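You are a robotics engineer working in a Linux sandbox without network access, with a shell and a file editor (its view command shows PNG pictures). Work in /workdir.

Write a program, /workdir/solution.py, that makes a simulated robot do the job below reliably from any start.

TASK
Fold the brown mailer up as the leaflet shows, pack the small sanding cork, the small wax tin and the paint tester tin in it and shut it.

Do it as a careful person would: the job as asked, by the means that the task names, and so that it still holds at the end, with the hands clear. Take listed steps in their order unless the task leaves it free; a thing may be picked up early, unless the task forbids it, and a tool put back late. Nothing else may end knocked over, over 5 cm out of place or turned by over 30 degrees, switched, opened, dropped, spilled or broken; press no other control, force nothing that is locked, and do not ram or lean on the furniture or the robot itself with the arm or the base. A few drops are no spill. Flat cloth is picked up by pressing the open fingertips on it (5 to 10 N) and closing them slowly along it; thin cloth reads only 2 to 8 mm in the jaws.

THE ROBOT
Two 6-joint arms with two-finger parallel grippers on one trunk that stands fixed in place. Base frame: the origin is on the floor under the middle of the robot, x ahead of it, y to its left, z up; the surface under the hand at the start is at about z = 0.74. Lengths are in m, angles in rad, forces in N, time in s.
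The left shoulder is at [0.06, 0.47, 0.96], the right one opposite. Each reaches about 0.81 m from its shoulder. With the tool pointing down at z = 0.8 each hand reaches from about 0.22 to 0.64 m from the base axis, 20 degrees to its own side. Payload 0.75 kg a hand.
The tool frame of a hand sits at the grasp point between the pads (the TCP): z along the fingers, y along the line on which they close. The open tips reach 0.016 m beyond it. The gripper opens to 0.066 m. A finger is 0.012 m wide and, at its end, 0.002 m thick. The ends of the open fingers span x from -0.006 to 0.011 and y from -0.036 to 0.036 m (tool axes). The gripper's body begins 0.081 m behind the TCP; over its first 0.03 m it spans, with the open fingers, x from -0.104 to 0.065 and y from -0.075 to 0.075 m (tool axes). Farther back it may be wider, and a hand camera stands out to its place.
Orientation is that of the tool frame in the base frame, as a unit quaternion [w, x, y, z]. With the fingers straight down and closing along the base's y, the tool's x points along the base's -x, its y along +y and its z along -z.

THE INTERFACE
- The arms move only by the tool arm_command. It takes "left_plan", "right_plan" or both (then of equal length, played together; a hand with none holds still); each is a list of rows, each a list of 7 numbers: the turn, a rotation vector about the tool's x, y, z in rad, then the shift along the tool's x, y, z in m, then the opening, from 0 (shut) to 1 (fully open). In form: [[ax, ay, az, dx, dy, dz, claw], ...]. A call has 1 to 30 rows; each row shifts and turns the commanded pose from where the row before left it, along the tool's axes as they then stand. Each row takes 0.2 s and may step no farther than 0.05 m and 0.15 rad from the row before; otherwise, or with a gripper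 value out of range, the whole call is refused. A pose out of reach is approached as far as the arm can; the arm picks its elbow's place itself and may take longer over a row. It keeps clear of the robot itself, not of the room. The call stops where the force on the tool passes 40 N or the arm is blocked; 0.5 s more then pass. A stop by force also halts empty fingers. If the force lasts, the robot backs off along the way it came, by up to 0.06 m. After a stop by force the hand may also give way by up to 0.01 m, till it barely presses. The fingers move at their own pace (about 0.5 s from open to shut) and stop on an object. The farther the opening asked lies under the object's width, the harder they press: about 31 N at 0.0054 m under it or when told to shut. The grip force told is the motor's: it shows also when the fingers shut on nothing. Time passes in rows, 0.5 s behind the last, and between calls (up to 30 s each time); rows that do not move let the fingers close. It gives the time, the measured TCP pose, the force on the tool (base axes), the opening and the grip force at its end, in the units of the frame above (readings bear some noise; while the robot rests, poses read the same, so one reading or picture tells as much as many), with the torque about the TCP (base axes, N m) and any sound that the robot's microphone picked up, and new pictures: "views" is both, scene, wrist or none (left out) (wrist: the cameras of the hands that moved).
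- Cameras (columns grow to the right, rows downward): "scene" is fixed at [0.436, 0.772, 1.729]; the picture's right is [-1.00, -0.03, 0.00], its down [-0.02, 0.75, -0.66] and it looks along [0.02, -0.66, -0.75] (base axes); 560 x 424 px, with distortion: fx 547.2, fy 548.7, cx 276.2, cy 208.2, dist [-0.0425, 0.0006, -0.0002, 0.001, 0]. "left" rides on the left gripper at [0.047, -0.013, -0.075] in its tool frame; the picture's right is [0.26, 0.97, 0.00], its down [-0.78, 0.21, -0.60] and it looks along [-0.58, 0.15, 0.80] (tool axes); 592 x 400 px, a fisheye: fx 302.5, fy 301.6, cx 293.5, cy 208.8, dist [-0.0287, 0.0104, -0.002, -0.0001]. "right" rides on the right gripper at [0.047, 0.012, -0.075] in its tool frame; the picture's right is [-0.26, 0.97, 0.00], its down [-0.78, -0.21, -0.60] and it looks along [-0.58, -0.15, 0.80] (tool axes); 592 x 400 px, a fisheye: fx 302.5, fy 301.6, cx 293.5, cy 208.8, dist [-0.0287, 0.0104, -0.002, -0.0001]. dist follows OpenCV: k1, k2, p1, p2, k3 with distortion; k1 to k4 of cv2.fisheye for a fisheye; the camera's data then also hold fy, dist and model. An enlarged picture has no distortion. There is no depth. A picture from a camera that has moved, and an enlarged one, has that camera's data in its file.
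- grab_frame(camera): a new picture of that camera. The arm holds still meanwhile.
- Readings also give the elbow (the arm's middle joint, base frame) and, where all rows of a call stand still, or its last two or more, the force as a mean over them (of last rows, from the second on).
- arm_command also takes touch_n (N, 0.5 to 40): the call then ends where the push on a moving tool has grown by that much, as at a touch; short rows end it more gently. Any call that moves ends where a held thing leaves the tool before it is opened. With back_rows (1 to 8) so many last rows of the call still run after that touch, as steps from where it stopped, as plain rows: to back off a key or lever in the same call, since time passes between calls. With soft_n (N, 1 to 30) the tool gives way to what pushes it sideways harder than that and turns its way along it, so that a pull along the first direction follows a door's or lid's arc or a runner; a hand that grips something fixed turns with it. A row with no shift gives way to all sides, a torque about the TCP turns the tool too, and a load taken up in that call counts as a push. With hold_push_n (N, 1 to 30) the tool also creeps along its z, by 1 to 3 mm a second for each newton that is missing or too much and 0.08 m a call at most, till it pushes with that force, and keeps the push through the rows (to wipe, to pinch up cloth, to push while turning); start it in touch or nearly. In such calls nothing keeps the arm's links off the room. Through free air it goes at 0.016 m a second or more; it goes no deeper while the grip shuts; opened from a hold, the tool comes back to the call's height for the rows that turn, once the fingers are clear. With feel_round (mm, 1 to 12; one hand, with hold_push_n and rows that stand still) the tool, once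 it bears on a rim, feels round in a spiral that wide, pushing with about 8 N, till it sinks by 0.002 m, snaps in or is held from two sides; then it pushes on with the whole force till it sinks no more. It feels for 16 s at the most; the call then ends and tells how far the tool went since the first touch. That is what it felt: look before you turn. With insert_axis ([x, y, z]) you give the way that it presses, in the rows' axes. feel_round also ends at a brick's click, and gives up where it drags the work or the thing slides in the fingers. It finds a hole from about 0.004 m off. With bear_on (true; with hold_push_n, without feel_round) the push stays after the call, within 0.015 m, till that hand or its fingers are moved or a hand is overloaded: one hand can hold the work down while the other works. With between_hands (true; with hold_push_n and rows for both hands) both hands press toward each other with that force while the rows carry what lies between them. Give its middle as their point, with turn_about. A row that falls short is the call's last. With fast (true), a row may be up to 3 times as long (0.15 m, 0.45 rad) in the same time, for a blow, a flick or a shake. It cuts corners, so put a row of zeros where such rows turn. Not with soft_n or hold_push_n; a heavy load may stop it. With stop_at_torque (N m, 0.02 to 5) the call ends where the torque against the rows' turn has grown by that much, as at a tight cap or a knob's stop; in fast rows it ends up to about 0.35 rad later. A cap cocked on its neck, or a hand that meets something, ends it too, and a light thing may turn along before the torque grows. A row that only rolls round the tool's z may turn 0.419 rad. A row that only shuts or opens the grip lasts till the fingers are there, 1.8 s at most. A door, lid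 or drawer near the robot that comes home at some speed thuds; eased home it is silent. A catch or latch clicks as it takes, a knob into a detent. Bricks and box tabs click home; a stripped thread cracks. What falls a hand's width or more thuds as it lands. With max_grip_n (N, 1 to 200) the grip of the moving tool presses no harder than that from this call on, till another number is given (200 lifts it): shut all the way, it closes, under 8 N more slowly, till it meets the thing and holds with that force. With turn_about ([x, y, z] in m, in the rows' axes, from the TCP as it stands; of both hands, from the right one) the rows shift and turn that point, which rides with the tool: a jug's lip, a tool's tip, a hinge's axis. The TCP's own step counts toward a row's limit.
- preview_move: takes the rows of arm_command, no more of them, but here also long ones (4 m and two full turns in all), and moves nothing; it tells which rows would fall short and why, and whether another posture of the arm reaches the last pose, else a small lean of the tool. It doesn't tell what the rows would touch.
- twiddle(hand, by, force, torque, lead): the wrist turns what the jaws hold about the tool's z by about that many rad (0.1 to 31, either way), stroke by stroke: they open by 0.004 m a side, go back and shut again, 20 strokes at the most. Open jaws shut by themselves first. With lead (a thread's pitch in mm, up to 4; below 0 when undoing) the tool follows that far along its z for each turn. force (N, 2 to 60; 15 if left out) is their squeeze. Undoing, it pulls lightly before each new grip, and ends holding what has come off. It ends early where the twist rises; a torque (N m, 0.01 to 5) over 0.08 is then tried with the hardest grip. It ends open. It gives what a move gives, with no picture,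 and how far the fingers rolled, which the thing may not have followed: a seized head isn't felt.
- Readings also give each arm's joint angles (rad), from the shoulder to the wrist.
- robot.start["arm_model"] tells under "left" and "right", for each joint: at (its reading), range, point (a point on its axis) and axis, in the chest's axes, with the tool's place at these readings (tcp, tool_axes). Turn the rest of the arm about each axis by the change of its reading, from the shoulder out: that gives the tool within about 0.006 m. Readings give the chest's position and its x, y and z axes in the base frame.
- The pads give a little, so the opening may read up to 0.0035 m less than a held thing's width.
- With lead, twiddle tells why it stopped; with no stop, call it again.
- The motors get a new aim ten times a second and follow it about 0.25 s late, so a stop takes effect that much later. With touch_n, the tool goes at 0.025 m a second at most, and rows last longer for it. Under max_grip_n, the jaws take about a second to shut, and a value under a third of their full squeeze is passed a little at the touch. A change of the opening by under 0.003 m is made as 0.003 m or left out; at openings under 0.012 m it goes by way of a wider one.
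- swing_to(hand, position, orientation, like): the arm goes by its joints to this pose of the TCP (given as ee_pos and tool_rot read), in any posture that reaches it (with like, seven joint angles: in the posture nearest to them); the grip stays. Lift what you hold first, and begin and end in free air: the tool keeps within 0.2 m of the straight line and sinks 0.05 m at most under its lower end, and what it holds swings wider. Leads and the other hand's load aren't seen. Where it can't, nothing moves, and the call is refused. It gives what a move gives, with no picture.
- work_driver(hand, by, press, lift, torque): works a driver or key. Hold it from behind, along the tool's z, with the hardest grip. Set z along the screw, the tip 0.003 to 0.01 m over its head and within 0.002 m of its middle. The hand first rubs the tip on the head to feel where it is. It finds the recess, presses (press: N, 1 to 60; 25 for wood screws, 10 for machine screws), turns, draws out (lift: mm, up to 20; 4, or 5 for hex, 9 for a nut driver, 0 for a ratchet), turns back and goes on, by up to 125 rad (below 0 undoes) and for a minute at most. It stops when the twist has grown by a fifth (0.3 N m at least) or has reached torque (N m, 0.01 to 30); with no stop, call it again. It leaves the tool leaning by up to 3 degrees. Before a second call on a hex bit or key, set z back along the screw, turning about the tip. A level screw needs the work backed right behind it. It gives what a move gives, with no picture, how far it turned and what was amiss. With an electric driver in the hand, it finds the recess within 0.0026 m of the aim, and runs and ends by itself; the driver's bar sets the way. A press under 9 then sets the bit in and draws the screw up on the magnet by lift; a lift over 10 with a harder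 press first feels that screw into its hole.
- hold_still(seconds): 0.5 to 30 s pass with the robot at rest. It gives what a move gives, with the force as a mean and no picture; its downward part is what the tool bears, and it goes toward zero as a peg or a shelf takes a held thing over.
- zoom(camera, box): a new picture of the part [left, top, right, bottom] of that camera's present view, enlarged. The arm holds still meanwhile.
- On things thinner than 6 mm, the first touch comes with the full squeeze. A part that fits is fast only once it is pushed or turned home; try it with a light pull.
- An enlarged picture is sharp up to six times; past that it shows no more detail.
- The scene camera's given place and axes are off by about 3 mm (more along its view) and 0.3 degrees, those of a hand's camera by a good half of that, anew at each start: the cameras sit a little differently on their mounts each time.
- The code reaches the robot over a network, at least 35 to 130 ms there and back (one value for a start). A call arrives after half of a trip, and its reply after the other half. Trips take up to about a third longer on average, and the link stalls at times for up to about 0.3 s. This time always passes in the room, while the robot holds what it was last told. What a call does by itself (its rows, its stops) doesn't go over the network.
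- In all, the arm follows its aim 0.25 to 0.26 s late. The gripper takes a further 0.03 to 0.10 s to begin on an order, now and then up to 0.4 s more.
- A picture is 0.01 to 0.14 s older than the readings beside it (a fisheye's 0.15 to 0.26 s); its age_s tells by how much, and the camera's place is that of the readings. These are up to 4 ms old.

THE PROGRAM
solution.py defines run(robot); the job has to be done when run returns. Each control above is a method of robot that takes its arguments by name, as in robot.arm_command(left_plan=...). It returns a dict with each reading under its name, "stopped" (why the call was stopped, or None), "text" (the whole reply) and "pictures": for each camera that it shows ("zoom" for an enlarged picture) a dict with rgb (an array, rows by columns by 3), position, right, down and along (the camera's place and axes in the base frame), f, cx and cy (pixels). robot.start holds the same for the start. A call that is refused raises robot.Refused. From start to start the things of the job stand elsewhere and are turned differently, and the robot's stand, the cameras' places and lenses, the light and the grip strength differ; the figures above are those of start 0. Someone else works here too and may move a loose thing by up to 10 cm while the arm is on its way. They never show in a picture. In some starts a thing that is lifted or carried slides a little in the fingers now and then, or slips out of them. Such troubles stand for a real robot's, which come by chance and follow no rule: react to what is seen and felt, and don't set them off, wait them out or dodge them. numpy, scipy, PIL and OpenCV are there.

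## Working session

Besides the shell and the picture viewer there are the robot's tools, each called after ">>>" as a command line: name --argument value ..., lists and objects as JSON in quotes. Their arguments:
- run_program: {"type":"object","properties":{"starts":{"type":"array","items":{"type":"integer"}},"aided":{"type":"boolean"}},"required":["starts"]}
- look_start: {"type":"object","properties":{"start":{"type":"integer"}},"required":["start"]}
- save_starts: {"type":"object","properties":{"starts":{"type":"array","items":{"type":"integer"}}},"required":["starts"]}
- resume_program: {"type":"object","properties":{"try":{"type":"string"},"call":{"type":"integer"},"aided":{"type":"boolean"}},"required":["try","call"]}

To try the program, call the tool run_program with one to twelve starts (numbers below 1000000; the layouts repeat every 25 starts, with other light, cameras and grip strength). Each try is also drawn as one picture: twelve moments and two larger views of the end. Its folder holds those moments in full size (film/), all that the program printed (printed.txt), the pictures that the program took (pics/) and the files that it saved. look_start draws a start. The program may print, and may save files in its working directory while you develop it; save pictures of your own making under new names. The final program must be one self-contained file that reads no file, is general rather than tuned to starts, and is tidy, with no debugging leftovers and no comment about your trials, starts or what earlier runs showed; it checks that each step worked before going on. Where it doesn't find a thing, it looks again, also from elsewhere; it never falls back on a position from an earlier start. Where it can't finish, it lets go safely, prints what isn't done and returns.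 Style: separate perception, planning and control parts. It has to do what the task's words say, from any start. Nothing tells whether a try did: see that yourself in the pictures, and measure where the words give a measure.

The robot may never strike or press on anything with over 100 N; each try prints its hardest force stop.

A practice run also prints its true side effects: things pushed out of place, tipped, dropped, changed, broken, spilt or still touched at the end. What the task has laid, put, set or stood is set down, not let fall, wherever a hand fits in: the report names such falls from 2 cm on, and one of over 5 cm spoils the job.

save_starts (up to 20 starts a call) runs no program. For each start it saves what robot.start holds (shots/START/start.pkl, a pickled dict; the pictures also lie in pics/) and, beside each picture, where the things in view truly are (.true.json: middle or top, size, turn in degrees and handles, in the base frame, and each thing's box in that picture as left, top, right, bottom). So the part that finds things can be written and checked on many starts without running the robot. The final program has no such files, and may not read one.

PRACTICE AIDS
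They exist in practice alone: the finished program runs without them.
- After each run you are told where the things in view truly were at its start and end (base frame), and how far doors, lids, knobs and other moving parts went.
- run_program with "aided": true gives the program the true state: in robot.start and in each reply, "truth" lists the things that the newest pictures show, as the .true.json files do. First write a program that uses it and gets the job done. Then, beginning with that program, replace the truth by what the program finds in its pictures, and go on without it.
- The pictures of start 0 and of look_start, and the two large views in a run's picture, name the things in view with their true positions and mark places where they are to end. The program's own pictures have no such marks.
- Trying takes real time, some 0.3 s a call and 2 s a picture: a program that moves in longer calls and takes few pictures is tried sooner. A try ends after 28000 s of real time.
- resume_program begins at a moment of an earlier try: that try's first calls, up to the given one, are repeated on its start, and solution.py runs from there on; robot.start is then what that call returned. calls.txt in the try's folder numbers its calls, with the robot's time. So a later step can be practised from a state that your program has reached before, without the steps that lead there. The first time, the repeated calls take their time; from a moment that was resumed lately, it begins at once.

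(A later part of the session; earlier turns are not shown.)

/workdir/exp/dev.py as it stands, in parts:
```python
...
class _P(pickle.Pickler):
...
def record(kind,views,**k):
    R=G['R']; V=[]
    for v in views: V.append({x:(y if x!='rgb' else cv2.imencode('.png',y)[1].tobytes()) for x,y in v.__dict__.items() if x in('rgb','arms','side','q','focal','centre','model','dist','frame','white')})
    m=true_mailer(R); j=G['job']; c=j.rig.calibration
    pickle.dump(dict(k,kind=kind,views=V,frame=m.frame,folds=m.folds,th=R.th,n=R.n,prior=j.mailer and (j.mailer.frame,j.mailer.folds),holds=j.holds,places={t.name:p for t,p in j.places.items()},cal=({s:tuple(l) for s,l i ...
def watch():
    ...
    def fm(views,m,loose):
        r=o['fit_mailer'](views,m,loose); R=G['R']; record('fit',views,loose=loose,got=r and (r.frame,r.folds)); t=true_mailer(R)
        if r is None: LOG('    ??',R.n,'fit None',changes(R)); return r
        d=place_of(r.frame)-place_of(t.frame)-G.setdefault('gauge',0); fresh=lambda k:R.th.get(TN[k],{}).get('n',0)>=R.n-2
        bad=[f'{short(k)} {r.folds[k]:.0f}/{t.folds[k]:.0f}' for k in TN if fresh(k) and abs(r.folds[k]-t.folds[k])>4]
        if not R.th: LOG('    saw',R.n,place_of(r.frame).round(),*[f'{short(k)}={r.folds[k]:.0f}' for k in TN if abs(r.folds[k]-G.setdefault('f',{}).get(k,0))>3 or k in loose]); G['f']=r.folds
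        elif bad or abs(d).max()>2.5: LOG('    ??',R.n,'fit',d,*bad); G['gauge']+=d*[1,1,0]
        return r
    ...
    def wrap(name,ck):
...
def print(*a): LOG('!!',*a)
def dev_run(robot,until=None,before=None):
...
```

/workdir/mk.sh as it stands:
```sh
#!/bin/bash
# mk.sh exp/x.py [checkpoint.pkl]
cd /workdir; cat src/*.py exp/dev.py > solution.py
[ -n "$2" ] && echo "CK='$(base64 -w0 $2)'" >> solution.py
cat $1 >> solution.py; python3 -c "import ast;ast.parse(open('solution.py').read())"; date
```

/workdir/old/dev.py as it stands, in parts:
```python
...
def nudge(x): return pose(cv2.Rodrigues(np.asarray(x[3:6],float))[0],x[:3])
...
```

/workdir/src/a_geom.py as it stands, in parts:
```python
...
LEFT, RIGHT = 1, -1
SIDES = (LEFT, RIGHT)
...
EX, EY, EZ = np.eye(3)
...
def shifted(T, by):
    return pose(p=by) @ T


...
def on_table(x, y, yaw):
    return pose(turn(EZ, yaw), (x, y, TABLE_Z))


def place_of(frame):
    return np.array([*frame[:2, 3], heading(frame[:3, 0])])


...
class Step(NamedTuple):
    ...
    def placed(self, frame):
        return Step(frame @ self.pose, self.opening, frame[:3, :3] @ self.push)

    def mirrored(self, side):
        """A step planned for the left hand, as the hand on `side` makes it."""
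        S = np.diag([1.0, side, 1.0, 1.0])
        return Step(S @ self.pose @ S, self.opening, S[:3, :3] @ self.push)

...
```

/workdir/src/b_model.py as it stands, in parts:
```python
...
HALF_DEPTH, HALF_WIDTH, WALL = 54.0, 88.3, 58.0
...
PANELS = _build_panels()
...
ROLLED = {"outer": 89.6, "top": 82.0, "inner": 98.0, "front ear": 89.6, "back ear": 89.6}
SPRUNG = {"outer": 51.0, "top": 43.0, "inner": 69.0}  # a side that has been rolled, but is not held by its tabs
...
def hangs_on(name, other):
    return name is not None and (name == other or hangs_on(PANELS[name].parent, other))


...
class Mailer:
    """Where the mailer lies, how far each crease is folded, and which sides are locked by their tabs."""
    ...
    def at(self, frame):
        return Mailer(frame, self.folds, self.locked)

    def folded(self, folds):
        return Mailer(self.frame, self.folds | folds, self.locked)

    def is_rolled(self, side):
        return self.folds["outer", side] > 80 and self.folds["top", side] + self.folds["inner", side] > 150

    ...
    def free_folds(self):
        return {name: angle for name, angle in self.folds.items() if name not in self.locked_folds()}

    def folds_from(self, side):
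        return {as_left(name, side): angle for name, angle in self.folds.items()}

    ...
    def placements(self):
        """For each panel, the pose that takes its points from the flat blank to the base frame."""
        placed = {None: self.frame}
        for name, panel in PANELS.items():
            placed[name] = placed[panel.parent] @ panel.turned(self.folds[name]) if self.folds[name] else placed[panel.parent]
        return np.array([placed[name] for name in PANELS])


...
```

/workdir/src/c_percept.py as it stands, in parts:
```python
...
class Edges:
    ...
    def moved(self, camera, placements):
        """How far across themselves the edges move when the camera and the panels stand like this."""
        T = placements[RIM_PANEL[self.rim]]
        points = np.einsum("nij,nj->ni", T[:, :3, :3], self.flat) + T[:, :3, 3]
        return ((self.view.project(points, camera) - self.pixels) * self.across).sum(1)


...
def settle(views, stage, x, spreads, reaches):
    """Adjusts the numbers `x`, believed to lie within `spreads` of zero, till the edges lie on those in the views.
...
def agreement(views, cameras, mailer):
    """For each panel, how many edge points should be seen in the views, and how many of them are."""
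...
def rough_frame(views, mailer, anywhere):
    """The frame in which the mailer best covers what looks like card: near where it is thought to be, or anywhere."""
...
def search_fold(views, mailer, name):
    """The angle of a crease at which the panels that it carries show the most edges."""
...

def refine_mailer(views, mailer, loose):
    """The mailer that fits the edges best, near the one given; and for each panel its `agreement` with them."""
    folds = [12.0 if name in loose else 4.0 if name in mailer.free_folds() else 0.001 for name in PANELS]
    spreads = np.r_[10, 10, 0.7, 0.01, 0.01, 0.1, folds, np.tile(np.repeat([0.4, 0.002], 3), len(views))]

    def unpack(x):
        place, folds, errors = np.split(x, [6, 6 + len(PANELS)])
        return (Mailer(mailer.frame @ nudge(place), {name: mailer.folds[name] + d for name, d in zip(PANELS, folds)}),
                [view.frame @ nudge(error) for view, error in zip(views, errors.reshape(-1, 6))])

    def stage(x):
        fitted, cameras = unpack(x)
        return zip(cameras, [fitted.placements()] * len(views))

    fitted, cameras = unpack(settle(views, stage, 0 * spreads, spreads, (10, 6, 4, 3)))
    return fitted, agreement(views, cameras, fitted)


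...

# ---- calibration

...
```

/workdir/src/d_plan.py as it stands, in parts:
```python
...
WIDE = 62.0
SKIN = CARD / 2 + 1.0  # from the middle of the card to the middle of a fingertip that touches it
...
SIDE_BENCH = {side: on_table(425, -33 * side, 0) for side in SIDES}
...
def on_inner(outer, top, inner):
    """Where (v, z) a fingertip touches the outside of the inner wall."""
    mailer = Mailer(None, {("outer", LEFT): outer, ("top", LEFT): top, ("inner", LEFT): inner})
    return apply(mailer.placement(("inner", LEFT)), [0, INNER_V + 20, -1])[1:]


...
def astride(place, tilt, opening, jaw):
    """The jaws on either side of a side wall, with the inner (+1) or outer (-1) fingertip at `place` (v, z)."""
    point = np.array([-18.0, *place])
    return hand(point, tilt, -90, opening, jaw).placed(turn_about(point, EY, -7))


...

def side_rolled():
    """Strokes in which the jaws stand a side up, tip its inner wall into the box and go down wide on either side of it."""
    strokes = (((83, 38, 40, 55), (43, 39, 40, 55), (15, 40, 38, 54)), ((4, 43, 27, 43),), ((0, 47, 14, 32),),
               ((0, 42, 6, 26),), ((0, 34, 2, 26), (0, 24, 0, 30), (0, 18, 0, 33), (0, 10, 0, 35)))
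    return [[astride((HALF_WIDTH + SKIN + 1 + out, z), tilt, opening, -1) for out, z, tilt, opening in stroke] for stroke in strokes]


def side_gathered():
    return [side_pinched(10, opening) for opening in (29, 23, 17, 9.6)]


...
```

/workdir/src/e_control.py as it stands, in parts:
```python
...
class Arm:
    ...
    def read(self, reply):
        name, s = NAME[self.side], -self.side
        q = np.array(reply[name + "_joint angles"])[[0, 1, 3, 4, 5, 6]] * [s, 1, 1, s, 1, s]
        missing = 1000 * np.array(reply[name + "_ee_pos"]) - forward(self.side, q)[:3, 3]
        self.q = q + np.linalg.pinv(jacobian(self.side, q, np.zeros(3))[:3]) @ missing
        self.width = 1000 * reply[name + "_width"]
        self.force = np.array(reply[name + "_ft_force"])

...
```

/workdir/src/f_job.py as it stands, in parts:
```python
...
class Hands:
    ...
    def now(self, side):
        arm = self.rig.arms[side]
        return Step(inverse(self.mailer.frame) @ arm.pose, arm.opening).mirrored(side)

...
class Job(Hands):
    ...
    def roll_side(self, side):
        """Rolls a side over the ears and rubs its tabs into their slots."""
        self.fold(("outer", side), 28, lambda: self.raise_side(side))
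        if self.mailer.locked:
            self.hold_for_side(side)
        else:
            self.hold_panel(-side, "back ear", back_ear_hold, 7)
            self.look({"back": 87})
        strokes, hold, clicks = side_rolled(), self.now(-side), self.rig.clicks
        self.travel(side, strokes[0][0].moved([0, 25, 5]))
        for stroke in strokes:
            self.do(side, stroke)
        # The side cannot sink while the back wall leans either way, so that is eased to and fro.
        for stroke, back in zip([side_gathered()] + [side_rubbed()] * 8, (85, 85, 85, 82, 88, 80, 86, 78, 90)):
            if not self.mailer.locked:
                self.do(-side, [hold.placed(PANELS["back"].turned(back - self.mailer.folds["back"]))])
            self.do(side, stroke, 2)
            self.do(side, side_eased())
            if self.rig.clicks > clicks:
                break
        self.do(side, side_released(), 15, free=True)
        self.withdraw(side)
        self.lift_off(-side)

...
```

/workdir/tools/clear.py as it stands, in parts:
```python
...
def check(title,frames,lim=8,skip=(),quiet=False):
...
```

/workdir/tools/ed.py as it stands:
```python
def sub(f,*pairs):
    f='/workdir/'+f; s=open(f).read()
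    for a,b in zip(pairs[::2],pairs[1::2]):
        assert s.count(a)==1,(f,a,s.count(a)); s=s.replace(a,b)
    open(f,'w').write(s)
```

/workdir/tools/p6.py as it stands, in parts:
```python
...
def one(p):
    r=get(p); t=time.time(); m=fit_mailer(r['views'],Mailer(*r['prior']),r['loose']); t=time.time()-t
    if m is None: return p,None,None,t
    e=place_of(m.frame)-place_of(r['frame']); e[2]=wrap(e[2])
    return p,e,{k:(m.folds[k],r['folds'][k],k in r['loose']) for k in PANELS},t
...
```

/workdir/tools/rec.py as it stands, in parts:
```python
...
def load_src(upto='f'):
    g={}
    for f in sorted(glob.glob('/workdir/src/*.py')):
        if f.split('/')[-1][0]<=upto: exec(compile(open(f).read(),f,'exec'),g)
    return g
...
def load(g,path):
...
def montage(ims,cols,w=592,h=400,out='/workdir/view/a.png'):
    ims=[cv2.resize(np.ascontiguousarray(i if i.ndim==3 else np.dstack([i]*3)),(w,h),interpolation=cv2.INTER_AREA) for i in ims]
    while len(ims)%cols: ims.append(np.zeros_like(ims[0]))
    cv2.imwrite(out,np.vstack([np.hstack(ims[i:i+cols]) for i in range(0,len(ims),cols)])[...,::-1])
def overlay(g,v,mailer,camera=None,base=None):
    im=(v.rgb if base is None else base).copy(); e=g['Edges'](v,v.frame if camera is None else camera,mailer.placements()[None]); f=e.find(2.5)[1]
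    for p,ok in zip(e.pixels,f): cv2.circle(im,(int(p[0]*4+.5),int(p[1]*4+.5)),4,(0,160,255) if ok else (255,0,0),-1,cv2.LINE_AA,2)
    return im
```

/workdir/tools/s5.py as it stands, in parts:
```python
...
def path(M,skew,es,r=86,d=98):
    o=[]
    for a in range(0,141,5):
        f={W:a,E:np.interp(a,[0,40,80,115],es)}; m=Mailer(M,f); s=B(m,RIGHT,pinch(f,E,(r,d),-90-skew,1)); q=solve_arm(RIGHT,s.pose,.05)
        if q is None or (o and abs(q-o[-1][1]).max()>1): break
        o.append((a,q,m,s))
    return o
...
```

```bash
cd /workdir && cat > /tmp/e1.py <<'E'
exec(open('/workdir/tools/ed.py').read())
s=open('/workdir/src/d_plan.py').read()
a=s.index('def side_rolled():'); b=s.index('def side_gathered():')
s=s[:a]+'''def side_rolled(folds):
    """Strokes in which the jaws stand a side up, tip its inner wall into the box and go down wide on either side of it.

    A side that is curled already is stood up by the outer jaw, any other by the inner one.
    """
    if folds["top", LEFT] + folds["inner", LEFT] > 72:
        tipping = [astride((v, 41), 24, WIDE, -1) for v in (155, 130, 112)]
        closing = [astride((103, 43), 21, 52, -1), astride((95, 45), 16, 40, -1)]
    else:
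        tipping = [astride(on_inner(*angles), 12, WIDE, 1)
                   for angles in ((40, 15, 5), (65, 25, 10), (88, 40, 20), (88, 62, 28), (86, 72, 40))]
        closing = [astride(on_inner(88, 72, 40), 12, opening, 1) for opening in (50, 40)]
    sinking = [astride((HALF_WIDTH + SKIN + 1, z), tilt, opening, -1)
               for z, tilt, opening in ((48, 10, 29), (42, 6, 26), (34, 2, 26), (24, 0, 30), (18, 0, 33), (10, 0, 35))]
    return tipping, closing, sinking[:2], sinking[2:]


'''+s[b:]
open('/workdir/src/d_plan.py','w').write(s)
sub('src/f_job.py','strokes, hold, clicks = side_rolled(), self.now(-side)','strokes, hold, clicks = side_rolled(self.mailer.folds_from(side)), self.now(-side)')
E
python3 /tmp/e1.py; grep -n "def lock_side" -A28 old/src_059/f_job.py; cat > /tmp/l1.py <<'E'
exec(open('/workdir/tools/clear.py').read())
for side in SIDES:
  for dx in (-12,12):
    F=shifted(SIDE_BENCH[side],dx*EX)
    base={'front':84,'back':87}|{(n,s):91 for s in SIDES for n in ('front ear','back ear')}
    H=(back_ear_hold if side==LEFT else front_hold)(Mailer(F,base).folds)[1].mirrored(-side).placed(F)
    for nm_,seq in (('sprung',[(52,41,72),(52,41,72),(52,41,72),(64,41,72),(74,41,72),(85,42,72),(90,55,76)]),):
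        S=[s for k in side_rolled({('top',1):seq[0][1],('inner',1):seq[0][2]}) for s in k]; S=[S[0].moved([0,20,20])]+S
        check(nm_,[(Mailer(F,base|{(n,side):a for n,a in zip(SPRUNG,f)}),{side:s.mirrored(side).placed(F),-side:H}) for s,f in zip(S,seq)],5,skip=('back_earR','front'))
E
python3 /tmp/l1.py; cat tools/q1.py tools/p7.py
```

```text
401:    def lock_side(self, side):
402-        """Rolls a side over the ears and seats its tabs."""
403-        self.fold(("outer", side), 28, lambda: self.raise_side(side))
404-        if self.mailer.is_rolled(-side):
405-            self.hold_for_side(side)
406-        else:
407-            self.hold_panel(-side, "back ear", back_ear_hold, 8)
408-            self.look({"back": 87})
409-        steps = side_rolled()
410-        self.travel(side, steps[0].moved([0, 35, 5]))
411-        clicks = self.rig.clicks
412-        self.do(side, steps[:9])
413-        self.do(side, steps[9:13])
414-        self.do(side, steps[13:])
415-        easing, rubbing = tabs_seated()
416-        for _ in range(7):
417-            self.do(side, easing)
418-            if self.rig.clicks >= clicks + 2:
419-                break
420-            self.do(side, rubbing, 2)
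421-        self.do(side, side_released(), 15, free=True)
422-        self.withdraw(side)
423-        self.seatings[side].append(self.rig.clicks >= clicks + 2)
424-        self.mailer = self.mailer.folded({(name, side): ROLLED[name] for name in ("top", "inner")})
425-        self.look({("outer", side): 90})
426-
427-    # ---- packing and shutting
428-
429-    def pack(self, thing):
## sprung | L reach 497 q345 [-27.  29. 129.]..[ -1.  47. 161.] | R reach 439 q345 [-57.  36. 100.]..[-57.  36. 100.]
    Ltip+/innerL -1@2, Rfing-/back_earR -1@0, Rfing+/back_earR -1@0, Ltip-/outerL 1@3, Lfing-/outerL 1@3, Ltip-/topL 2@3, Lfing-/topL 2@3, Rd405/tuck 4@0, Ltip-/front_earL 5@6
## sprung | L reach 512 q345 [-27.  31. 132.]..[ -2.  50. 162.] | R reach 453 q345 [-54.  35.  95.]..[-54.  35.  95.]
    Ltip+/innerL -1@2, Rfing-/back_earR -1@0, Rfing+/back_earR -1@0, Ltip-/outerL 1@3, Lfing-/outerL 1@3, Ltip-/topL 2@3, Lfing-/topL 2@3, Rd405/tuck 4@0, Ltip-/front_earL 5@6
## sprung | L reach 415 q345 [-51.  29.  89.]..[-51.  29.  89.] | R reach 497 q345 [   1.   29. -161.]..[  27.   47. -129.]
    Lfing-/front -5@0, Rtip-/innerR -1@2, Rtip+/outerR 1@3, Rfing+/outerR 1@3, Rtip+/topR 2@3, Rfing+/topR 2@3, Rtip+/front_earR 5@6
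## sprung | L reach 433 q345 [-48.  31.  87.]..[-48.  31.  87.] | R reach 512 q345 [   2.   31. -162.]..[  27.   50. -132.]
    Lfing-/front -5@0, Rtip-/innerR -1@2, Rtip+/outerR 1@3, Rfing+/outerR 1@3, Rtip+/topR 2@3, Rfing+/topR 2@3, Rtip+/front_earR 5@6
# evaluate find_thing on recordings: q1.py glob...
import os; os.environ['OMP_NUM_THREADS']='1'
import sys; sys.path.insert(0,'/workdir/tools')
from rec import *
from collections import Counter
g=load_src('d'); globals().update({k:v for k,v in g.items() if not k.startswith('__')})
THN={CORK:'small sanding cork',WAX:'small wax tin',PAINT:'paint tester tin'}
mt=g['match_top']; L=[]
def spy(*a): L.append(mt(*a)); return L[-1]
g['match_top']=spy
ims=[]; C=Counter()
for f in sorted(sum([glob.glob(a) for a in sys.argv[1:]],[])):
    r=load(g,f); v=r['views'][0]
    for th in THINGS:
        t=r['th'].get(THN[th])
        if not t: continue
        c=np.array(t['centre'])*1000; top=np.r_[c[:2],741+th.height]; px=v.project(top); res=pixels_per_mm(v,top)
        vis=v.shows(px,15) and not v.behind_robot(top[None])[0]
        got,sure=find_thing(th,v); wrong=got is not None and np.linalg.norm(got[:2,3]-c[:2])>(14 if sure else 35)
        kind=('WRONG' if wrong else '')+('sure' if sure else 'hint' if got is not None else 'miss' if vis and res>.35 else '-'); C[kind]+=1
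        if wrong or kind=='miss' or (kind=='hint' and res>.7 and vis):
            if wrong: px=v.project(apply(got,[0,0,th.height]))
            print(len(ims),f[5:17],f[-14:-10],th.name[:3],kind,'o%.2f f%.2f res%.2f'%(*L[-1][1:],res))
            im=cv2.getRectSubPix(v.rgb,(160,160),tuple(px)); cv2.putText(im,str(len(ims)),(2,14),0,.5,(255,0,0)); ims.append(im)
print(C)
if ims: montage(ims,8,160,160)
# overlay of fits: p7.py RUN:NNNN ...
import sys; sys.path.insert(0,'/workdir/tools')
from p6 import *
ims=[]
for a in sys.argv[1:]:
    d,n=a.split(':'); r=get(sorted(glob.glob(f'/workdir/runs/*{d}/rec_{int(n):04d}_fit.pkl'))[-1]); m=fit_mailer(r['views'],Mailer(*r['prior']),r['loose']) or Mailer(r['frame'],r['folds'])
    due,seen=agreement(r['views'],[v.frame for v in r['views']],m); print(a,*[f'{short(k)}={m.folds[k]:.0f}:{s:.0f}/{d:.0f}' for k,d,s in zip(PANELS,due,seen)])
    ims+=[overlay(g,v,m) for v in r['views']]
montage(ims,3)
```

```bash
cd /workdir && cat > /tmp/e2.py <<'E'
exec(open('/workdir/tools/ed.py').read())
s=open('/workdir/src/c_percept.py').read()
a=s.index('def refine_mailer('); b=s.index('# ---- calibration')
s=s[:a]+'''class Fit(NamedTuple):
    """A mailer, and for each panel how many of its edge points should be seen and how many are."""

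    mailer: Mailer
    due: np.ndarray
    seen: np.ndarray

    def score(self):
        return (2 * self.seen - self.due).sum()


def refine_mailer(views, mailer, loose):
    """The best fit near the mailer that is given."""
    folds = [12.0 if name in loose else 4.0 if name in mailer.free_folds() else 0.001 for name in PANELS]
    spreads = np.r_[10, 10, 0.7, 0.01, 0.01, 0.1, folds, np.tile(np.repeat([0.4, 0.002], 3), len(views))]

    def unpack(x):
        place, folds, errors = np.split(x, [6, 6 + len(PANELS)])
        return (mailer.at(mailer.frame @ nudge(place)).folded({name: mailer.folds[name] + d for name, d in zip(PANELS, folds)}),
                [view.frame @ nudge(error) for view, error in zip(views, errors.reshape(-1, 6))])

    def stage(x):
        fitted, cameras = unpack(x)
        return zip(cameras, [fitted.placements()] * len(views))

    fitted, cameras = unpack(settle(views, stage, 0 * spreads, spreads, (10, 6, 4, 3)))
    return Fit(fitted, *agreement(views, cameras, fitted))


def improved(views, fit, loose, doubtful):
    """Tries other angles for the creases in `doubtful`, and for those whose panels are not seen where they should be."""
    for number, name in enumerate(PANELS):
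        if name in fit.mailer.free_folds() and (name in doubtful or fit.due[number] - 1.6 * fit.seen[number] > 3):
            angle = search_fold(views, fit.mailer, name)
            if abs(angle - fit.mailer.folds[name]) > 2:
                fit = max(fit, refine_mailer(views, fit.mailer.folded({name: angle}), loose), key=Fit.score)
    return fit


def fit_mailer(views, cases, loose):
    """The mailer as the views show it, or None. It is expected to be like one of the `cases`.

    The creases named in `loose` may be far from that; the first of them has to be in sight.
    """
    for anywhere in (False, True):
        fits = [refine_mailer(views, case.at(rough_frame(views, case, anywhere)), loose) for case in cases]
        mailer, due, seen = improved(views, improved(views, max(fits, key=Fit.score), loose, loose), loose, ())
        in_doubt = any(seen[[hangs_on(other, name) for other in PANELS]].sum() < 8 for name in loose[:1])
        if seen.sum() > max(0.7 * due.sum(), 60) and not in_doubt:
            return mailer.at(on_table(*place_of(mailer.frame)))
    return None


'''+s[b:]
open('/workdir/src/c_percept.py','w').write(s)
sub('src/f_job.py','strokes[0][0].moved([0, 25, 5])','strokes[0][0].moved([0, 30, 8])')
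sub('exp/dev.py',"record('fit',views,loose=loose,got","record('fit',views,loose=loose,cases=[(c.frame,c.folds,c.locked) for c in m],got")
E
python3 /tmp/e2.py
cat > tools/p6.py <<'E'
# evaluate fit_mailer on recordings: p6.py RUNPREFIX[:from[:to]]...
import os; os.environ['OMP_NUM_THREADS']='1'; os.environ['OPENBLAS_NUM_THREADS']='1'
import sys,time; sys.path.insert(0,'/workdir/tools')
from rec import *
from multiprocessing import Pool
g=load_src(); globals().update({k:v for k,v in g.items() if not k.startswith('__')})
np.set_printoptions(precision=1,suppress=True,linewidth=200)
def short(n): return n if isinstance(n,str) else ''.join(w[0] for w in n[0].split())+'LR'[n[1]<0]
def get(p):
    r=load(g,p)
    if 'cases' in r: r['cases']=[Mailer(*c) for c in r['cases']]; return r
    m=Mailer(*r['prior']); t=Mailer(r['frame'],r['folds']); L=r['loose']=list(r.get('loose',['lid']))
    m=Mailer(m.frame,m.folds,tuple(s for s in SIDES if t.is_rolled(s) and m.is_rolled(s) and L!=[('outer',s)])); r['cases']=[m]
    for s in SIDES:
        if L==[('outer',s)] and m.is_rolled(s):
            r['cases']=[m.folded({(n,s):f[n] for n in SPRUNG}) for f in (ROLLED,SPRUNG)]; r['loose']=[(n,s) for n in SPRUNG]
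    if L[:1]==['lid']: r['cases']=[m.folded({'lid':a,'tuck':b}) for a,b in ((90,90),(75,90),(55,55),(30,55),(0,55))]
    return r
def one(p):
    r=get(p); t=time.time(); m=fit_mailer(r['views'],r['cases'],r['loose']); t=time.time()-t
    if m is None: return p,None,None,t
    e=place_of(m.frame)-place_of(r['frame']); e[2]=wrap(e[2])
    return p,e,{k:(m.folds[k],r['folds'][k],k in r['loose']) for k in PANELS},t
if __name__=='__main__':
  ALL={}
  for arg in sys.argv[1:]:
   a,lo,hi=(arg.split(':')+['','',''])[:3]
   for d in sorted(glob.glob('/workdir/runs/'+a+'*')):
    with Pool(2) as P: R=P.map(one,[f for f in sorted(glob.glob(d+'/rec_*fit.pkl')) if int(lo or 0)<=int(f[-12:-8])<=int(hi or 9999)],1)
    E=np.array([e for _,e,_,_ in R if e is not None]); mid=np.median(E,0)
    print('==',d[-12:],len(R),'gauge',mid,'sd',E.std(0),'%.1fs max %.1f'%(np.mean([r[3] for r in R]),max([r[3] for r in R],default=0)),flush=True)
    for p,e,f,t in R:
        if e is None: print('  ',p[-12:-8],'NONE'); continue
        for k,(a,b,l) in f.items(): ALL.setdefault(short(k),[]).append(a-b)
        bad=' '.join(f'{short(k)}{"*"*l}={a:.0f}({b:.0f})' for k,(a,b,l) in f.items() if abs(a-b)>(3 if k in('front','back','lid') else 14 if k[0] in('top','inner') else 5))
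        if bad or (abs(e-mid)>[2,2,1.2]).any(): print('  ',p[-12:-8],e-mid,bad)
  print(*[f'{k}:{np.median(v):.1f}/{np.percentile(np.abs(v),90):.1f}' for k,v in ALL.items()])
E
ls runs/060_start117 | head -30; tail -30 runs/060_start117/log.txt | cut -c1-200
(python3 tools/p6.py 059 > /tmp/p6.txt 2>&1 &)
```

```text
calls.txt
ck_0415.pkl
ck_0453.pkl
ck_0468.pkl
ck_0475.pkl
ck_0481.pkl
film
film.png
log.txt
pics
printed.txt
rec_0423_fit.pkl
rec_0430_fit.pkl
rec_0442_fit.pkl
rec_0453_fit.pkl
rec_0461_fit.pkl
rec_0468_fit.pkl
solution.py
    475 l [-18  73  10] m [ 0 -2  3] f [ 0  0 -2] w35 tL=93 iL=59 
  > ('roll', 13) 475 front=84.5 back=89.6? feL=89.5 beL=91.6 oL=89.9 tL=93.2 iL=59.2 tab v54.5 z6.6 w35.1 ff 0.9
  call 476 {'stopped': 'stopped in row 2 (left hand): the held thing left the tool; the commanded pose is now the measured one'}
    477 l [-18  78  10] m [-1 -1 -1] f [-2  2  3] w23 beL=89 oL=89 tL=77 iL=91 beR=93 box 431 -35 741 yaw -93 tilt 0
  > ('roll', 15) 477 front=83.6 back=89.6? feL=89.4 beL=89.4 oL=89.0 tL=77.3 iL=90.9 tab v69.8 z3.3 w23.1 ff 0.4
  call 478 {'stopped': 'stopped in row 1 (left hand): the held thing left the tool; the commanded pose is now the measured one'}
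    479 l [-18  81  10] m [-2 -1 -2] f [0 0 0] w16 tL=74 iL=98 beR=92 box 430 -32 741 yaw -93 tilt 0
  > ('roll', 16) 479 front=83.6 back=89.6? feL=89.4 beL=89.5 oL=89.3 tL=73.9 iL=98.5 tab v74.1 z2.8 w16.4 ff 4.9
  call 480 {'stopped': 'stopped in row 1 (left hand): the held thing left the tool; the commanded pose is now the measured one'}
    481 l [-18  85  10] m [-1 -1 -2] f [0 0 0] w9 tL=75 iL=105 
  > ('roll', 17) 481 front=83.6 back=89.6? feL=89.5 beL=89.5 oL=89.8 tL=75.1 iL=105.1 tab v81.9 z2.0 w9.2 ff 1.3
    482 l [-18  85  15] m [-2 -1 -3] f [1 0 1] w14 iL=104 
  > eased 482 front=83.6 back=89.6? feL=89.5 beL=89.5 oL=89.8 tL=75.3 iL=103.8 tab v80.8 z2.0 w14.3 ff 0.0
    483 l [-18  85   2] m [ 0 -1  1] f [ 0  0 -2] w9 tL=76 
  > rubbed 483 front=83.6 back=89.6? feL=89.5 beL=89.5 oL=89.8 tL=76.5 iL=103.7 tab v81.9 z1.9 w9.2 ff 2.1
    484 l [-18  85  10] m [-1 -1 -6] f [-2  2  5] w9 back=91 
    486 r [27 84 36] m [-1  4 -5] f [ 0 -1  0] w26  
  > holder off 487 front=83.6 back=91.3 feL=89.5 beL=89.5 oL=89.8 tL=76.6 iL=103.6 tab v81.9 z1.8 w9.2 ff 1.8
    489 r [-58  35  35] m [-4  0  0] f [-1  3  1] w26  box 430 -31 743 yaw -93 tilt 1
    490 r [-58  35  35] m [2 0 1] f [-3  5  4] w2 front=89 
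  > gripped 490 front=88.7 back=91.2 feL=89.5 beL=89.5 oL=89.8 tL=77.0 iL=103.3 tab v82.0 z1.8 w9.2 ff 2.6
    491 r [-54  35  35] m [ 0  0 -1] f [  1   2 -10] w2 front=90 oR=1 
  > held 491 front=90.4 back=91.2 feL=89.5 beL=89.5 oL=89.8 tL=77.0 iL=103.2 tab v81.9 z1.8 w9.2 ff 2.7
    492 l [-18  85  15] m [-2  2 -4] f [ 1 -1  1] w14 front=89 iL=102 
  > eased 492 front=89.2 back=91.1 feL=89.5 beL=89.5 oL=89.7 tL=77.4 iL=101.7 tab v80.7 z1.8 w14.3 ff 0.0
  call 493 {'heard': 'click, click'}
    493 l [-18  85   2] m [-1  1  2] f [ 3 -3 -4] w9 back=88 tL=81 iL=100 box 429 -31 741 yaw -93 tilt 0
  > rubbed 493 front=89.3 back=87.7 feL=89.5 beL=89.5 oL=89.7 tL=80.8 iL=99.6 tab v82.0 z1.4 w9.4 ff 2.9
    494 l [-18  85  15] m [-3  2 -6] f [ 1 -1  2] w15  
  > eased 494 front=89.4 back=87.9 feL=89.5 beL=89.5 oL=89.6 tL=80.6 iL=98.6 tab v80.8 z1.4 w14.6 ff 0.5
```

```bash
cd /workdir && cat > exp/x.py <<'E'
def run(robot):
    watch(); dev_run(robot,'fold_sides')
E
./mk.sh exp/x.py runs/060_start117/ck_0453.pkl
```

```text
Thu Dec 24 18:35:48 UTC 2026
```

>>> resume_program --try "060_start117" --call 453 --aided true

```text
start 117: the program ran to its end; ended at 913 s after 84 calls; force stops 0; side effects: none; picture: runs/066_start117/film.png
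truly, at the start (base frame, m): brown mailer middle [0.343, -0.159, 0.741], turned -60.0 degrees; small sanding cork middle [0.371, 0.151, 0.749], turned -135.0 degrees; brown mailer inside top [0.346, -0.157, 0.743], turned -60.0 degrees; small wax tin middle [0.503, 0.277, 0.75], turned -179.0 degrees; paint tester tin middle [0.322, 0.234, 0.753], turned 2.0 degrees; brown mailer left outer wall middle [0.284, -0.057, 0.741], turned to -0.0 degrees (shut 90.0, open 0.0); brown mailer left wall top middle [0.267, -0.029, 0.741], turned to 0.0 degrees (shut 90.0, open 0.0); brown mailer left front ear middle [0.218, -0.106, 0.741], turned to -0.0 degrees (shut 90.0, open 0.0); brown mailer left inner wall middle [0.251, -0.002, 0.741], turned to 0.0 degrees (shut 90.0, open 0.0); brown mailer left back ear middle [0.359, -0.024, 0.741], turned to 0.0 degrees (shut 90.0, open 0.0); brown mailer front wall middle [0.272, -0.2, 0.741], turned to 0.0 degrees (shut 90.0, open 0.0); brown mailer back wall middle [0.415, -0.117, 0.741], turned to -0.0 degrees (shut 90.0, open 0.0); brown mailer left lid wing middle [0.436, 0.009, 0.741], turned to 0.0 degrees (shut 90.0, open 0.0); brown mailer lid middle [0.485, -0.076, 0.741], turned to -0.0 degrees (shut 90.0, open 0.0); brown mailer right outer wall middle [0.402, -0.26, 0.741], turned to -0.0 degrees (shut 90.0, open 0.0); brown mailer right front ear middle [0.327, -0.294, 0.741], turned to -0.0 degrees (shut 90.0, open 0.0)
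truly, at the end (base frame, m): brown mailer middle [0.426, 0.036, 0.741], turned -91.0 degrees; small sanding cork middle [0.43, 0.401, 0.749], turned 151.0 degrees; brown mailer inside top [0.43, 0.035, 0.743], turned -91.0 degrees; small wax tin middle [0.329, 0.398, 0.75], turned -164.0 degrees; paint tester tin middle [0.33, 0.497, 0.753], turned 16.0 degrees; brown mailer left lid wing middle [0.484, 0.132, 0.853], turned to 0.2 degrees (shut 90.0, open 0.0); brown mailer left wall top middle [0.428, 0.121, 0.8], turned to 80.9 degrees (shut 90.0, open 0.0); brown mailer right lid wing middle [0.479, -0.064, 0.853], turned to 0.3 degrees (shut 90.0, open 0.0); brown mailer left front ear middle [0.397, 0.121, 0.769], turned to 89.5 degrees (shut 90.0, open 0.0); brown mailer left outer wall middle [0.428, 0.124, 0.771], turned to 89.6 degrees (shut 90.0, open 0.0); brown mailer left inner wall middle [0.428, 0.117, 0.772], turned to 98.3 degrees (shut 90.0, open 0.0); brown mailer tuck flap middle [0.483, 0.034, 0.93], turned to -0.0 degrees (shut 90.0, open 0.0); brown mailer right wall top middle [0.424, -0.05, 0.8], turned to 81.5 degrees (shut 90.0, open 0.0); brown mailer lid middle [0.482, 0.034, 0.852], turned to -0.3 degrees (shut 90.0, open 0.0); brown mailer right outer wall middle [0.424, -0.053, 0.771], turned to 89.6 degrees (shut 90.0, open 0.0); brown mailer right front ear middle [0.393, -0.049, 0.769], turned to 89.5 degrees (shut 90.0, open 0.0)
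truly, parts that move: brown mailer left outer wall turns from 90 (shut) to 0 (open) degrees: -0 at the start, -0 to 90.6 on the way, 89.6 at the end; brown mailer left wall top turns from 90 (shut) to 0 (open) degrees: 0 at the start, 0 to 95.9 on the way, 80.9 at the end; brown mailer left front ear turns from 90 (shut) to 0 (open) degrees: -0 at the start, -0 to 94 on the way, 89.5 at the end; brown mailer left inner wall turns from 90 (shut) to 0 (open) degrees: 0 at the start, 0 to 101.9 on the way, 98.3 at the end; brown mailer left back ear turns from 90 (shut) to 0 (open) degrees: 0 at the start, 0 to 96.4 on the way, 89.5 at the end; brown mailer front wall turns from 90 (shut) to 0 (open) degrees: 0 at the start, 0 to 89.7 on the way, 89.1 at the end; brown mailer back wall turns from 90 (shut) to 0 (open) degrees: -0 at the start, -0 to 89.2 on the way, 89.2 at the end; brown mailer left lid wing turns from 90 (shut) to 0 (open) degrees: 0 at the start, 0 to 0.3 on the way, 0.2 at the end
```

```bash
cd /workdir; cut -c1-170 runs/066*/log.txt; cat /tmp/p6.txt
```

```text
# 453 fold_sides | t 780 real 95 front=89 back=75 feL=94 beL=92 oL=50 tL=30 iL=9 feR=92 beR=94 tR=1 box 424 -34 742 yaw -89 tilt 0
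# 453 lock_side 1 | t 780 real 95  
    455 r [-53  34  43] m [ 2 -1  2] f [ 1 -2 -4] w26 front=84 box 424 -32 741 yaw -89 tilt 0
    464 r [37 83 38] m [ 1  1 -1] f [ 0 -1  1] w2  box 426 -33 741 yaw -90 tilt 0
    465 r [30 83 34] m [ 1  2 -1] f [-2  1 -1] w2 back=86 beR=92 box 430 -32 742 yaw -92 tilt 0
    ?? 468 fit [-0.3  0.2 -0.5] beR 96/92
    470 l [-17  98  51] m [ 3 -1  4] f [-2  2 -1] w62 back=88 oL=90 tL=75 iL=17 
    471 l [-17  85  53] m [3 1 4] f [ 1 -1 -4] w40 feL=90 tL=81 iL=16 
    472 l [-18  78  43] m [ 4 -2  9] f [-3  3 -2] w26 tL=90 iL=24 
    473 l [-18  73  10] m [ 3 -2  5] f [ 0  0 -4] w33 front=85 feL=93 beL=90 tL=95 iL=58 
    474 r [31 84 33] m [ 1  2 -1] f [-2  1  2] w2 feL=90 oL=89 tL=96 box 431 -34 742 yaw -92 tilt 0
  call 475 {'stopped': 'stopped in row 7 (left hand): the held thing left the tool; the commanded pose is now the measured one'}
  call 476 {'heard': 'click, click'}
    476 l [-18  85  10] m [ 0  0 -1] f [0 0 0] w10 back=87 tL=80 iL=100 box 429 -31 741 yaw -92 tilt 0
    477 l [-18  83  15] m [-2 -1 -3] f [0 1 2] w15 front=88 iL=98 
    481 r [30 83 38] m [-1  0 -4] f [-2  2  6] w26  
    482 r [-10  82 116] m [-1  1 -4] f [-1  1  3] w26  
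    ?? 488 fit [ 0.1  1.1 -0.4] feL 96/90 tL 88/81
# 488 lock_side -1 | t 830 real 190  
# 488 raise_side -1 | t 830 real 190  
# 488 nip_side -1 | t 830 real 190  
    491 l [-56  35  35] m [ 3 -1  1] f [-1  1  1] w2  box 432 -31 742 yaw -92 tilt 0
    492 l [-54  35  35] m [-1 -1  1] f [  1  -1 -11] w2 front=89 box 424 30 742 yaw -91 tilt 1
    ?? 495 fit [ 0.1 -2.7  0.2]
    501 r [-10 156  39] m [ 1  1 -2] f [ 2 -6 -2] w62 tR=27 iR=19 box 425 32 742 yaw -90 tilt 0
    502 r [ -9 172  47] m [1 0 1] f [ 1 -1 -2] w62 tR=8 iR=5 
    510 r [-15 155  31] m [ 1  2 -1] f [ 0 -1  0] w62 oR=2 tR=10 iR=6 
    511 r [-20  43  91] m [4 1 3] f [-1  0  0] w62 oR=90 tR=66 iR=15 
    513 r [-18 120  96] m [ 0  0 -1] f [-1  1  2] w62 oR=50 tR=36 iR=6 
    ?? 518 fit [-0.2  0.5 -0.1] beR 97/92
    520 r [-17  98  51] m [ 2 -3  5] f [-1  1 -3] w62 back=88 oR=89 tR=76 iR=12 
    521 r [-17  85  53] m [2 0 4] f [ 1 -2 -4] w40 beR=91 tR=82 
    522 r [-18  78  43] m [ 2 -1  7] f [ 0  1 -2] w26 oR=90 tR=99 iR=17 
    523 r [-18  73  10] m [ 1 -2  3] f [ 1 -1 -4] w34 iR=53 
  call 524 {'stopped': 'stopped in row 7 (right hand): the held thing left the tool; the commanded pose is now the measured one'}
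  call 525 {'heard': 'click, click'}
    525 r [-18  85  10] m [-1 -3  3] f [ 2 -1 -4] w8 feR=90 beR=90 tR=80 iR=100 box 427 35 742 yaw -92 tilt 0
    526 r [-18  83  15] m [-2  0  0] f [ 2 -3 -2] w14 tR=82 iR=98 
    528 r [-27 104 164] m [1 0 0] f [-1  2  1] w22 back=89 
    531 l [-55  75 125] m [-3 -3 -3] f [-2  5  7] w26  
    ?? 537 fit [ 0.3 -1.5 -0.5] tR 89/82
DONE 537 912 real 348  
== 059_start100 48 gauge [0.  1.3 0. ] sd [0.5 0.7 0.2] 0.7s max 4.3
   0501 [-0.6  0.9  0.1] feL=96(88)
   0504 [-0.7  0.5  0.3] feL=96(88) oL=76(52) tL=82(42) iL=98(67)
   0529 [-0.7  0.6 -0.2] feL=97(88) beR=95(90)
   0533 [ 0.3 -0.2 -0.3] feL=96(88) beR=96(90)
   0537 [-0.  -0.4 -0.3] oL=90(52) tL=82(41) iL=98(72) beR=96(90)
   0561 [-0.2  1.  -0. ] beR=96(88)
   0569 [-0.4  2.3 -0.1] tL=81(41) iL=102(72)
   0576 [ 0.3 -0.5  0.2] oL=90(52) tL=82(40) iL=98(72)
   0588 [ 0.5 -1.   0.1] oL=90(52) tL=82(40) iL=98(72)
   0599 [ 0.7 -0.   0. ] oL=90(52) tL=82(40) iL=98(72)
   0623 [ 0.2  0.4 -0.3] oL=91(52) tL=82(40) iL=98(72)
   0636 [ 0.1  0.9 -0.1] oL=67(52) tL=73(40) iL=97(72) beR*=86(95) oR*=54(43)
   0643 [ 1.6  0.5 -0.1] oL=90(50) tL=82(42) iL=98(72) oR=53(43)
   0656 [ 0.5 -0.5  0.1] back*=81(85) oL=55(48) tL=61(42) iL=49(72) tR*=54(37) iR*=54(70)
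   0663 [ 0.3 -1.3 -0.3] front*=93(89) oL=91(46) tL=82(42) iL=98(73)
   0687 [-0.5 -0.5  0. ] front=93(89) oL=81(45) tL=84(42) iL=114(72) feR=96(90)
   0700 [0.3 0.8 0. ] back*=80(88) beL=130(90) oL=76(44) tL=78(41) iL=98(72) feR*=100(93) beR*=90(95)
== 059_start104 57 gauge [-5.  -1.5 -0. ] sd [0.5 0.8 0.4] 0.5s max 4.0
   0707 [-0.3 -0.3  0. ] lid*=86(24) tuck*=75(54) wR*=76(93)
   0748 [ 0.5 -2.2  0.6] 
== 059_start109 51 gauge [-3.1 -3.3  0.1] sd [0.6 0.6 0.3] 0.3s max 0.9
   0532 [-0.5 -0.6 -0.2] back=87(91) lid=5(-0)
   0641 [-0.5  0.  -0. ] wR*=84(92)
   0653 [-0.8 -0.2  0. ] wR*=87(92)
   0676 [-0.6 -0.5  0.4] wR*=24(98)
   0688 [-0.6 -0.7 -0.5] wR*=24(98)
   0700 [-0.3 -1.1 -0.5] wR*=24(98)
   0712 [-0.6 -0.4 -0.2] wR*=25(98)
== 059_start111 53 gauge [4.4 4.4 0.4] sd [0.8 0.7 0.2] 0.4s max 1.4
   0048 [ 2.4  0.8 -0.1] 
   0120 [ 2.1 -0.3 -0.4] 
   0462 [-0.5 -0.1  0. ] feL=97(90)
   0465 [-0.4  0.1 -0. ] beR=98(92)
   0491 [0.5 0.1 0.1] beR=99(92)
   0494 [0.5 0.2 0.2] beR=99(92)
   0519 [0.  0.4 0.1] beR=99(89)
   0527 [-0.5  1.  -0.5] beR=96(89)
   0570 [ 0.2 -0.2  0.3] feR=97(90)
== 059_start117 40 gauge [-0.3 -0.3 -0. ] sd [0.7 0.9 0.3] 0.6s max 2.8
   0494 [-0.1  0.8 -0.3] feL=95(89) beR=96(89)
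   0497 [ 0.  -0.4 -0.2] oL=91(52) tL=82(47) iL=98(66) beR=96(89)
   0510 [0.  1.2 0.1] oL=85(65) tL=83(49) iL=100(46)
   0517 [-0.4  1.6  0.4] front=80(84) oL=89(65) tL=82(49) iL=98(46)
   0530 [-0.4  0.6  0.4] oL=88(83) tL=84(49) iL=101(46)
   0537 [-0.5  1.6 -0.4] front=75(84) oL=88(83) tL=82(49) iL=98(46)
   0550 [0.5 0.5 0.1] oL=87(81) tL=85(49) iL=101(46)
   0557 [ 0.7  0.2 -0. ] oL=90(81) tL=82(49) iL=98(46)
   0570 [-0.   0.7  0.1] oL=88(81) tL=83(49) iL=100(46)
== 059_start121 42 gauge [-1.2  1.  -0.1] sd [0.6 0.8 0.3] 0.6s max 3.5
   0493 [0.1 0.8 0.1] feL=99(94)
   0500 [0.1 0.9 0.2] feL=99(94)
   0525 [-0.2  0.6  0.3] feL=99(88)
   0528 [-0.2  0.3  0.4] oL=90(52) tL=82(46) iL=98(66)
   0541 [-0.2  0.9 -0.1] tL=9(42) iL=103(66)
   0548 [-0.4  0.2  0.3] oL=89(82) tL=82(42) iL=98(66)
   0561 [-0.   1.3  0.6] oL=52(82) tL=75(42) iL=103(66)
   0568 [-1.   0.6  0.1] oL=88(82) tL=82(42) iL=98(66)
   0592 [-1.6 -0.5  0.4] front=78(82)
   0595 [-1.1 -0.1  0.2] front=77(82) tL=80(47) iL=31(67)
   0608 [ 0.4  1.6 -0.3] oL*=52(73) tL*=67(46) iL*=45(67)
floor:0.0/0.0 front:-0.5/1.3 back:-0.0/1.0 lid:-0.1/1.3 tuck:-0.1/1.2 feL:0.1/2.8 beL:-0.1/1.1 oL:-0.3/2.2 tL:0.6/5.9 iL:0.3/4.8 wL:-0.2/1.0 feR:0.3/2.3 beR:0.1/3.1 oR:0.0/1.3 tR:-0.1/2.2 iR:-0.8/2.3 wR:-0.1/0.9
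```

```bash
cd /workdir; cat > tools/p7.py <<'E'
# overlay of fits: p7.py RUN:NNNN ...
import sys; sys.path.insert(0,'/workdir/tools')
from p6 import *
ims=[]
for a in sys.argv[1:]:
    d,n=a.split(':'); r=get(sorted(glob.glob(f'/workdir/runs/*{d}/rec_{int(n):04d}_*.pkl'))[-1]); m=fit_mailer(r['views'],r['cases'],r['loose'])
    if m is None: print('NONE'); m=r['cases'][0]
    t=refine_mailer(r['views'],Mailer(m.frame,r['folds'],m.locked),[]); f=refine_mailer(r['views'],m,[])
    for tag,f in (('fit',f),('true',t)): print(a,tag,f.score(),*[f'{short(k)}={f.mailer.folds[k]:.0f}:{s:.0f}/{d:.0f}' for k,d,s in zip(PANELS,f.due,f.seen)])
    ims+=[overlay(g,v,m) for v in r['views']]
montage(ims,3 if len(ims)!=4 else 2)
E
python3 tools/p7.py 059_start109:676 059_start109:641
```

```text
059_start109:676 fit 267.0 floor=0:0/0 front=90:20/29 back=90:0/0 lid=-1:0/0 tuck=-0:79/86 feL=90:0/0 beL=90:1/1 oL=90:5/7 tL=82:18/20 iL=98:6/6 wL=-1:23/32 feR=90:17/17 beR=90:9/9 oR=90:91/91 tR=82:0/0 iR=98:1/1 wR=24:26/26
059_start109:676 true 272.0 floor=0:0/0 front=90:19/28 back=90:0/0 lid=-1:0/0 tuck=-0:80/86 feL=90:1/1 beL=90:0/0 oL=90:5/7 tL=82:17/17 iL=98:5/5 wL=-0:23/30 feR=90:17/17 beR=90:9/9 oR=90:91/91 tR=82:0/0 iR=98:1/1 wR=95:35/42
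059_start109:641 fit 269.0 floor=0:0/0 front=90:21/29 back=90:0/0 lid=-1:0/0 tuck=-0:75/86 feL=90:1/1 beL=90:0/0 oL=90:5/6 tL=82:17/18 iL=98:6/6 wL=-0:22/29 feR=90:18/18 beR=90:10/10 oR=90:91/91 tR=82:1/1 iR=98:1/1 wR=86:36/43
059_start109:641 true 271.0 floor=0:0/0 front=90:21/28 back=90:0/0 lid=-0:0/0 tuck=-0:75/86 feL=90:1/1 beL=90:0/0 oL=90:5/6 tL=82:17/18 iL=98:6/6 wL=-0:22/29 feR=90:17/17 beR=90:10/10 oR=90:91/91 tR=82:1/1 iR=98:1/1 wR=91:37/43
```

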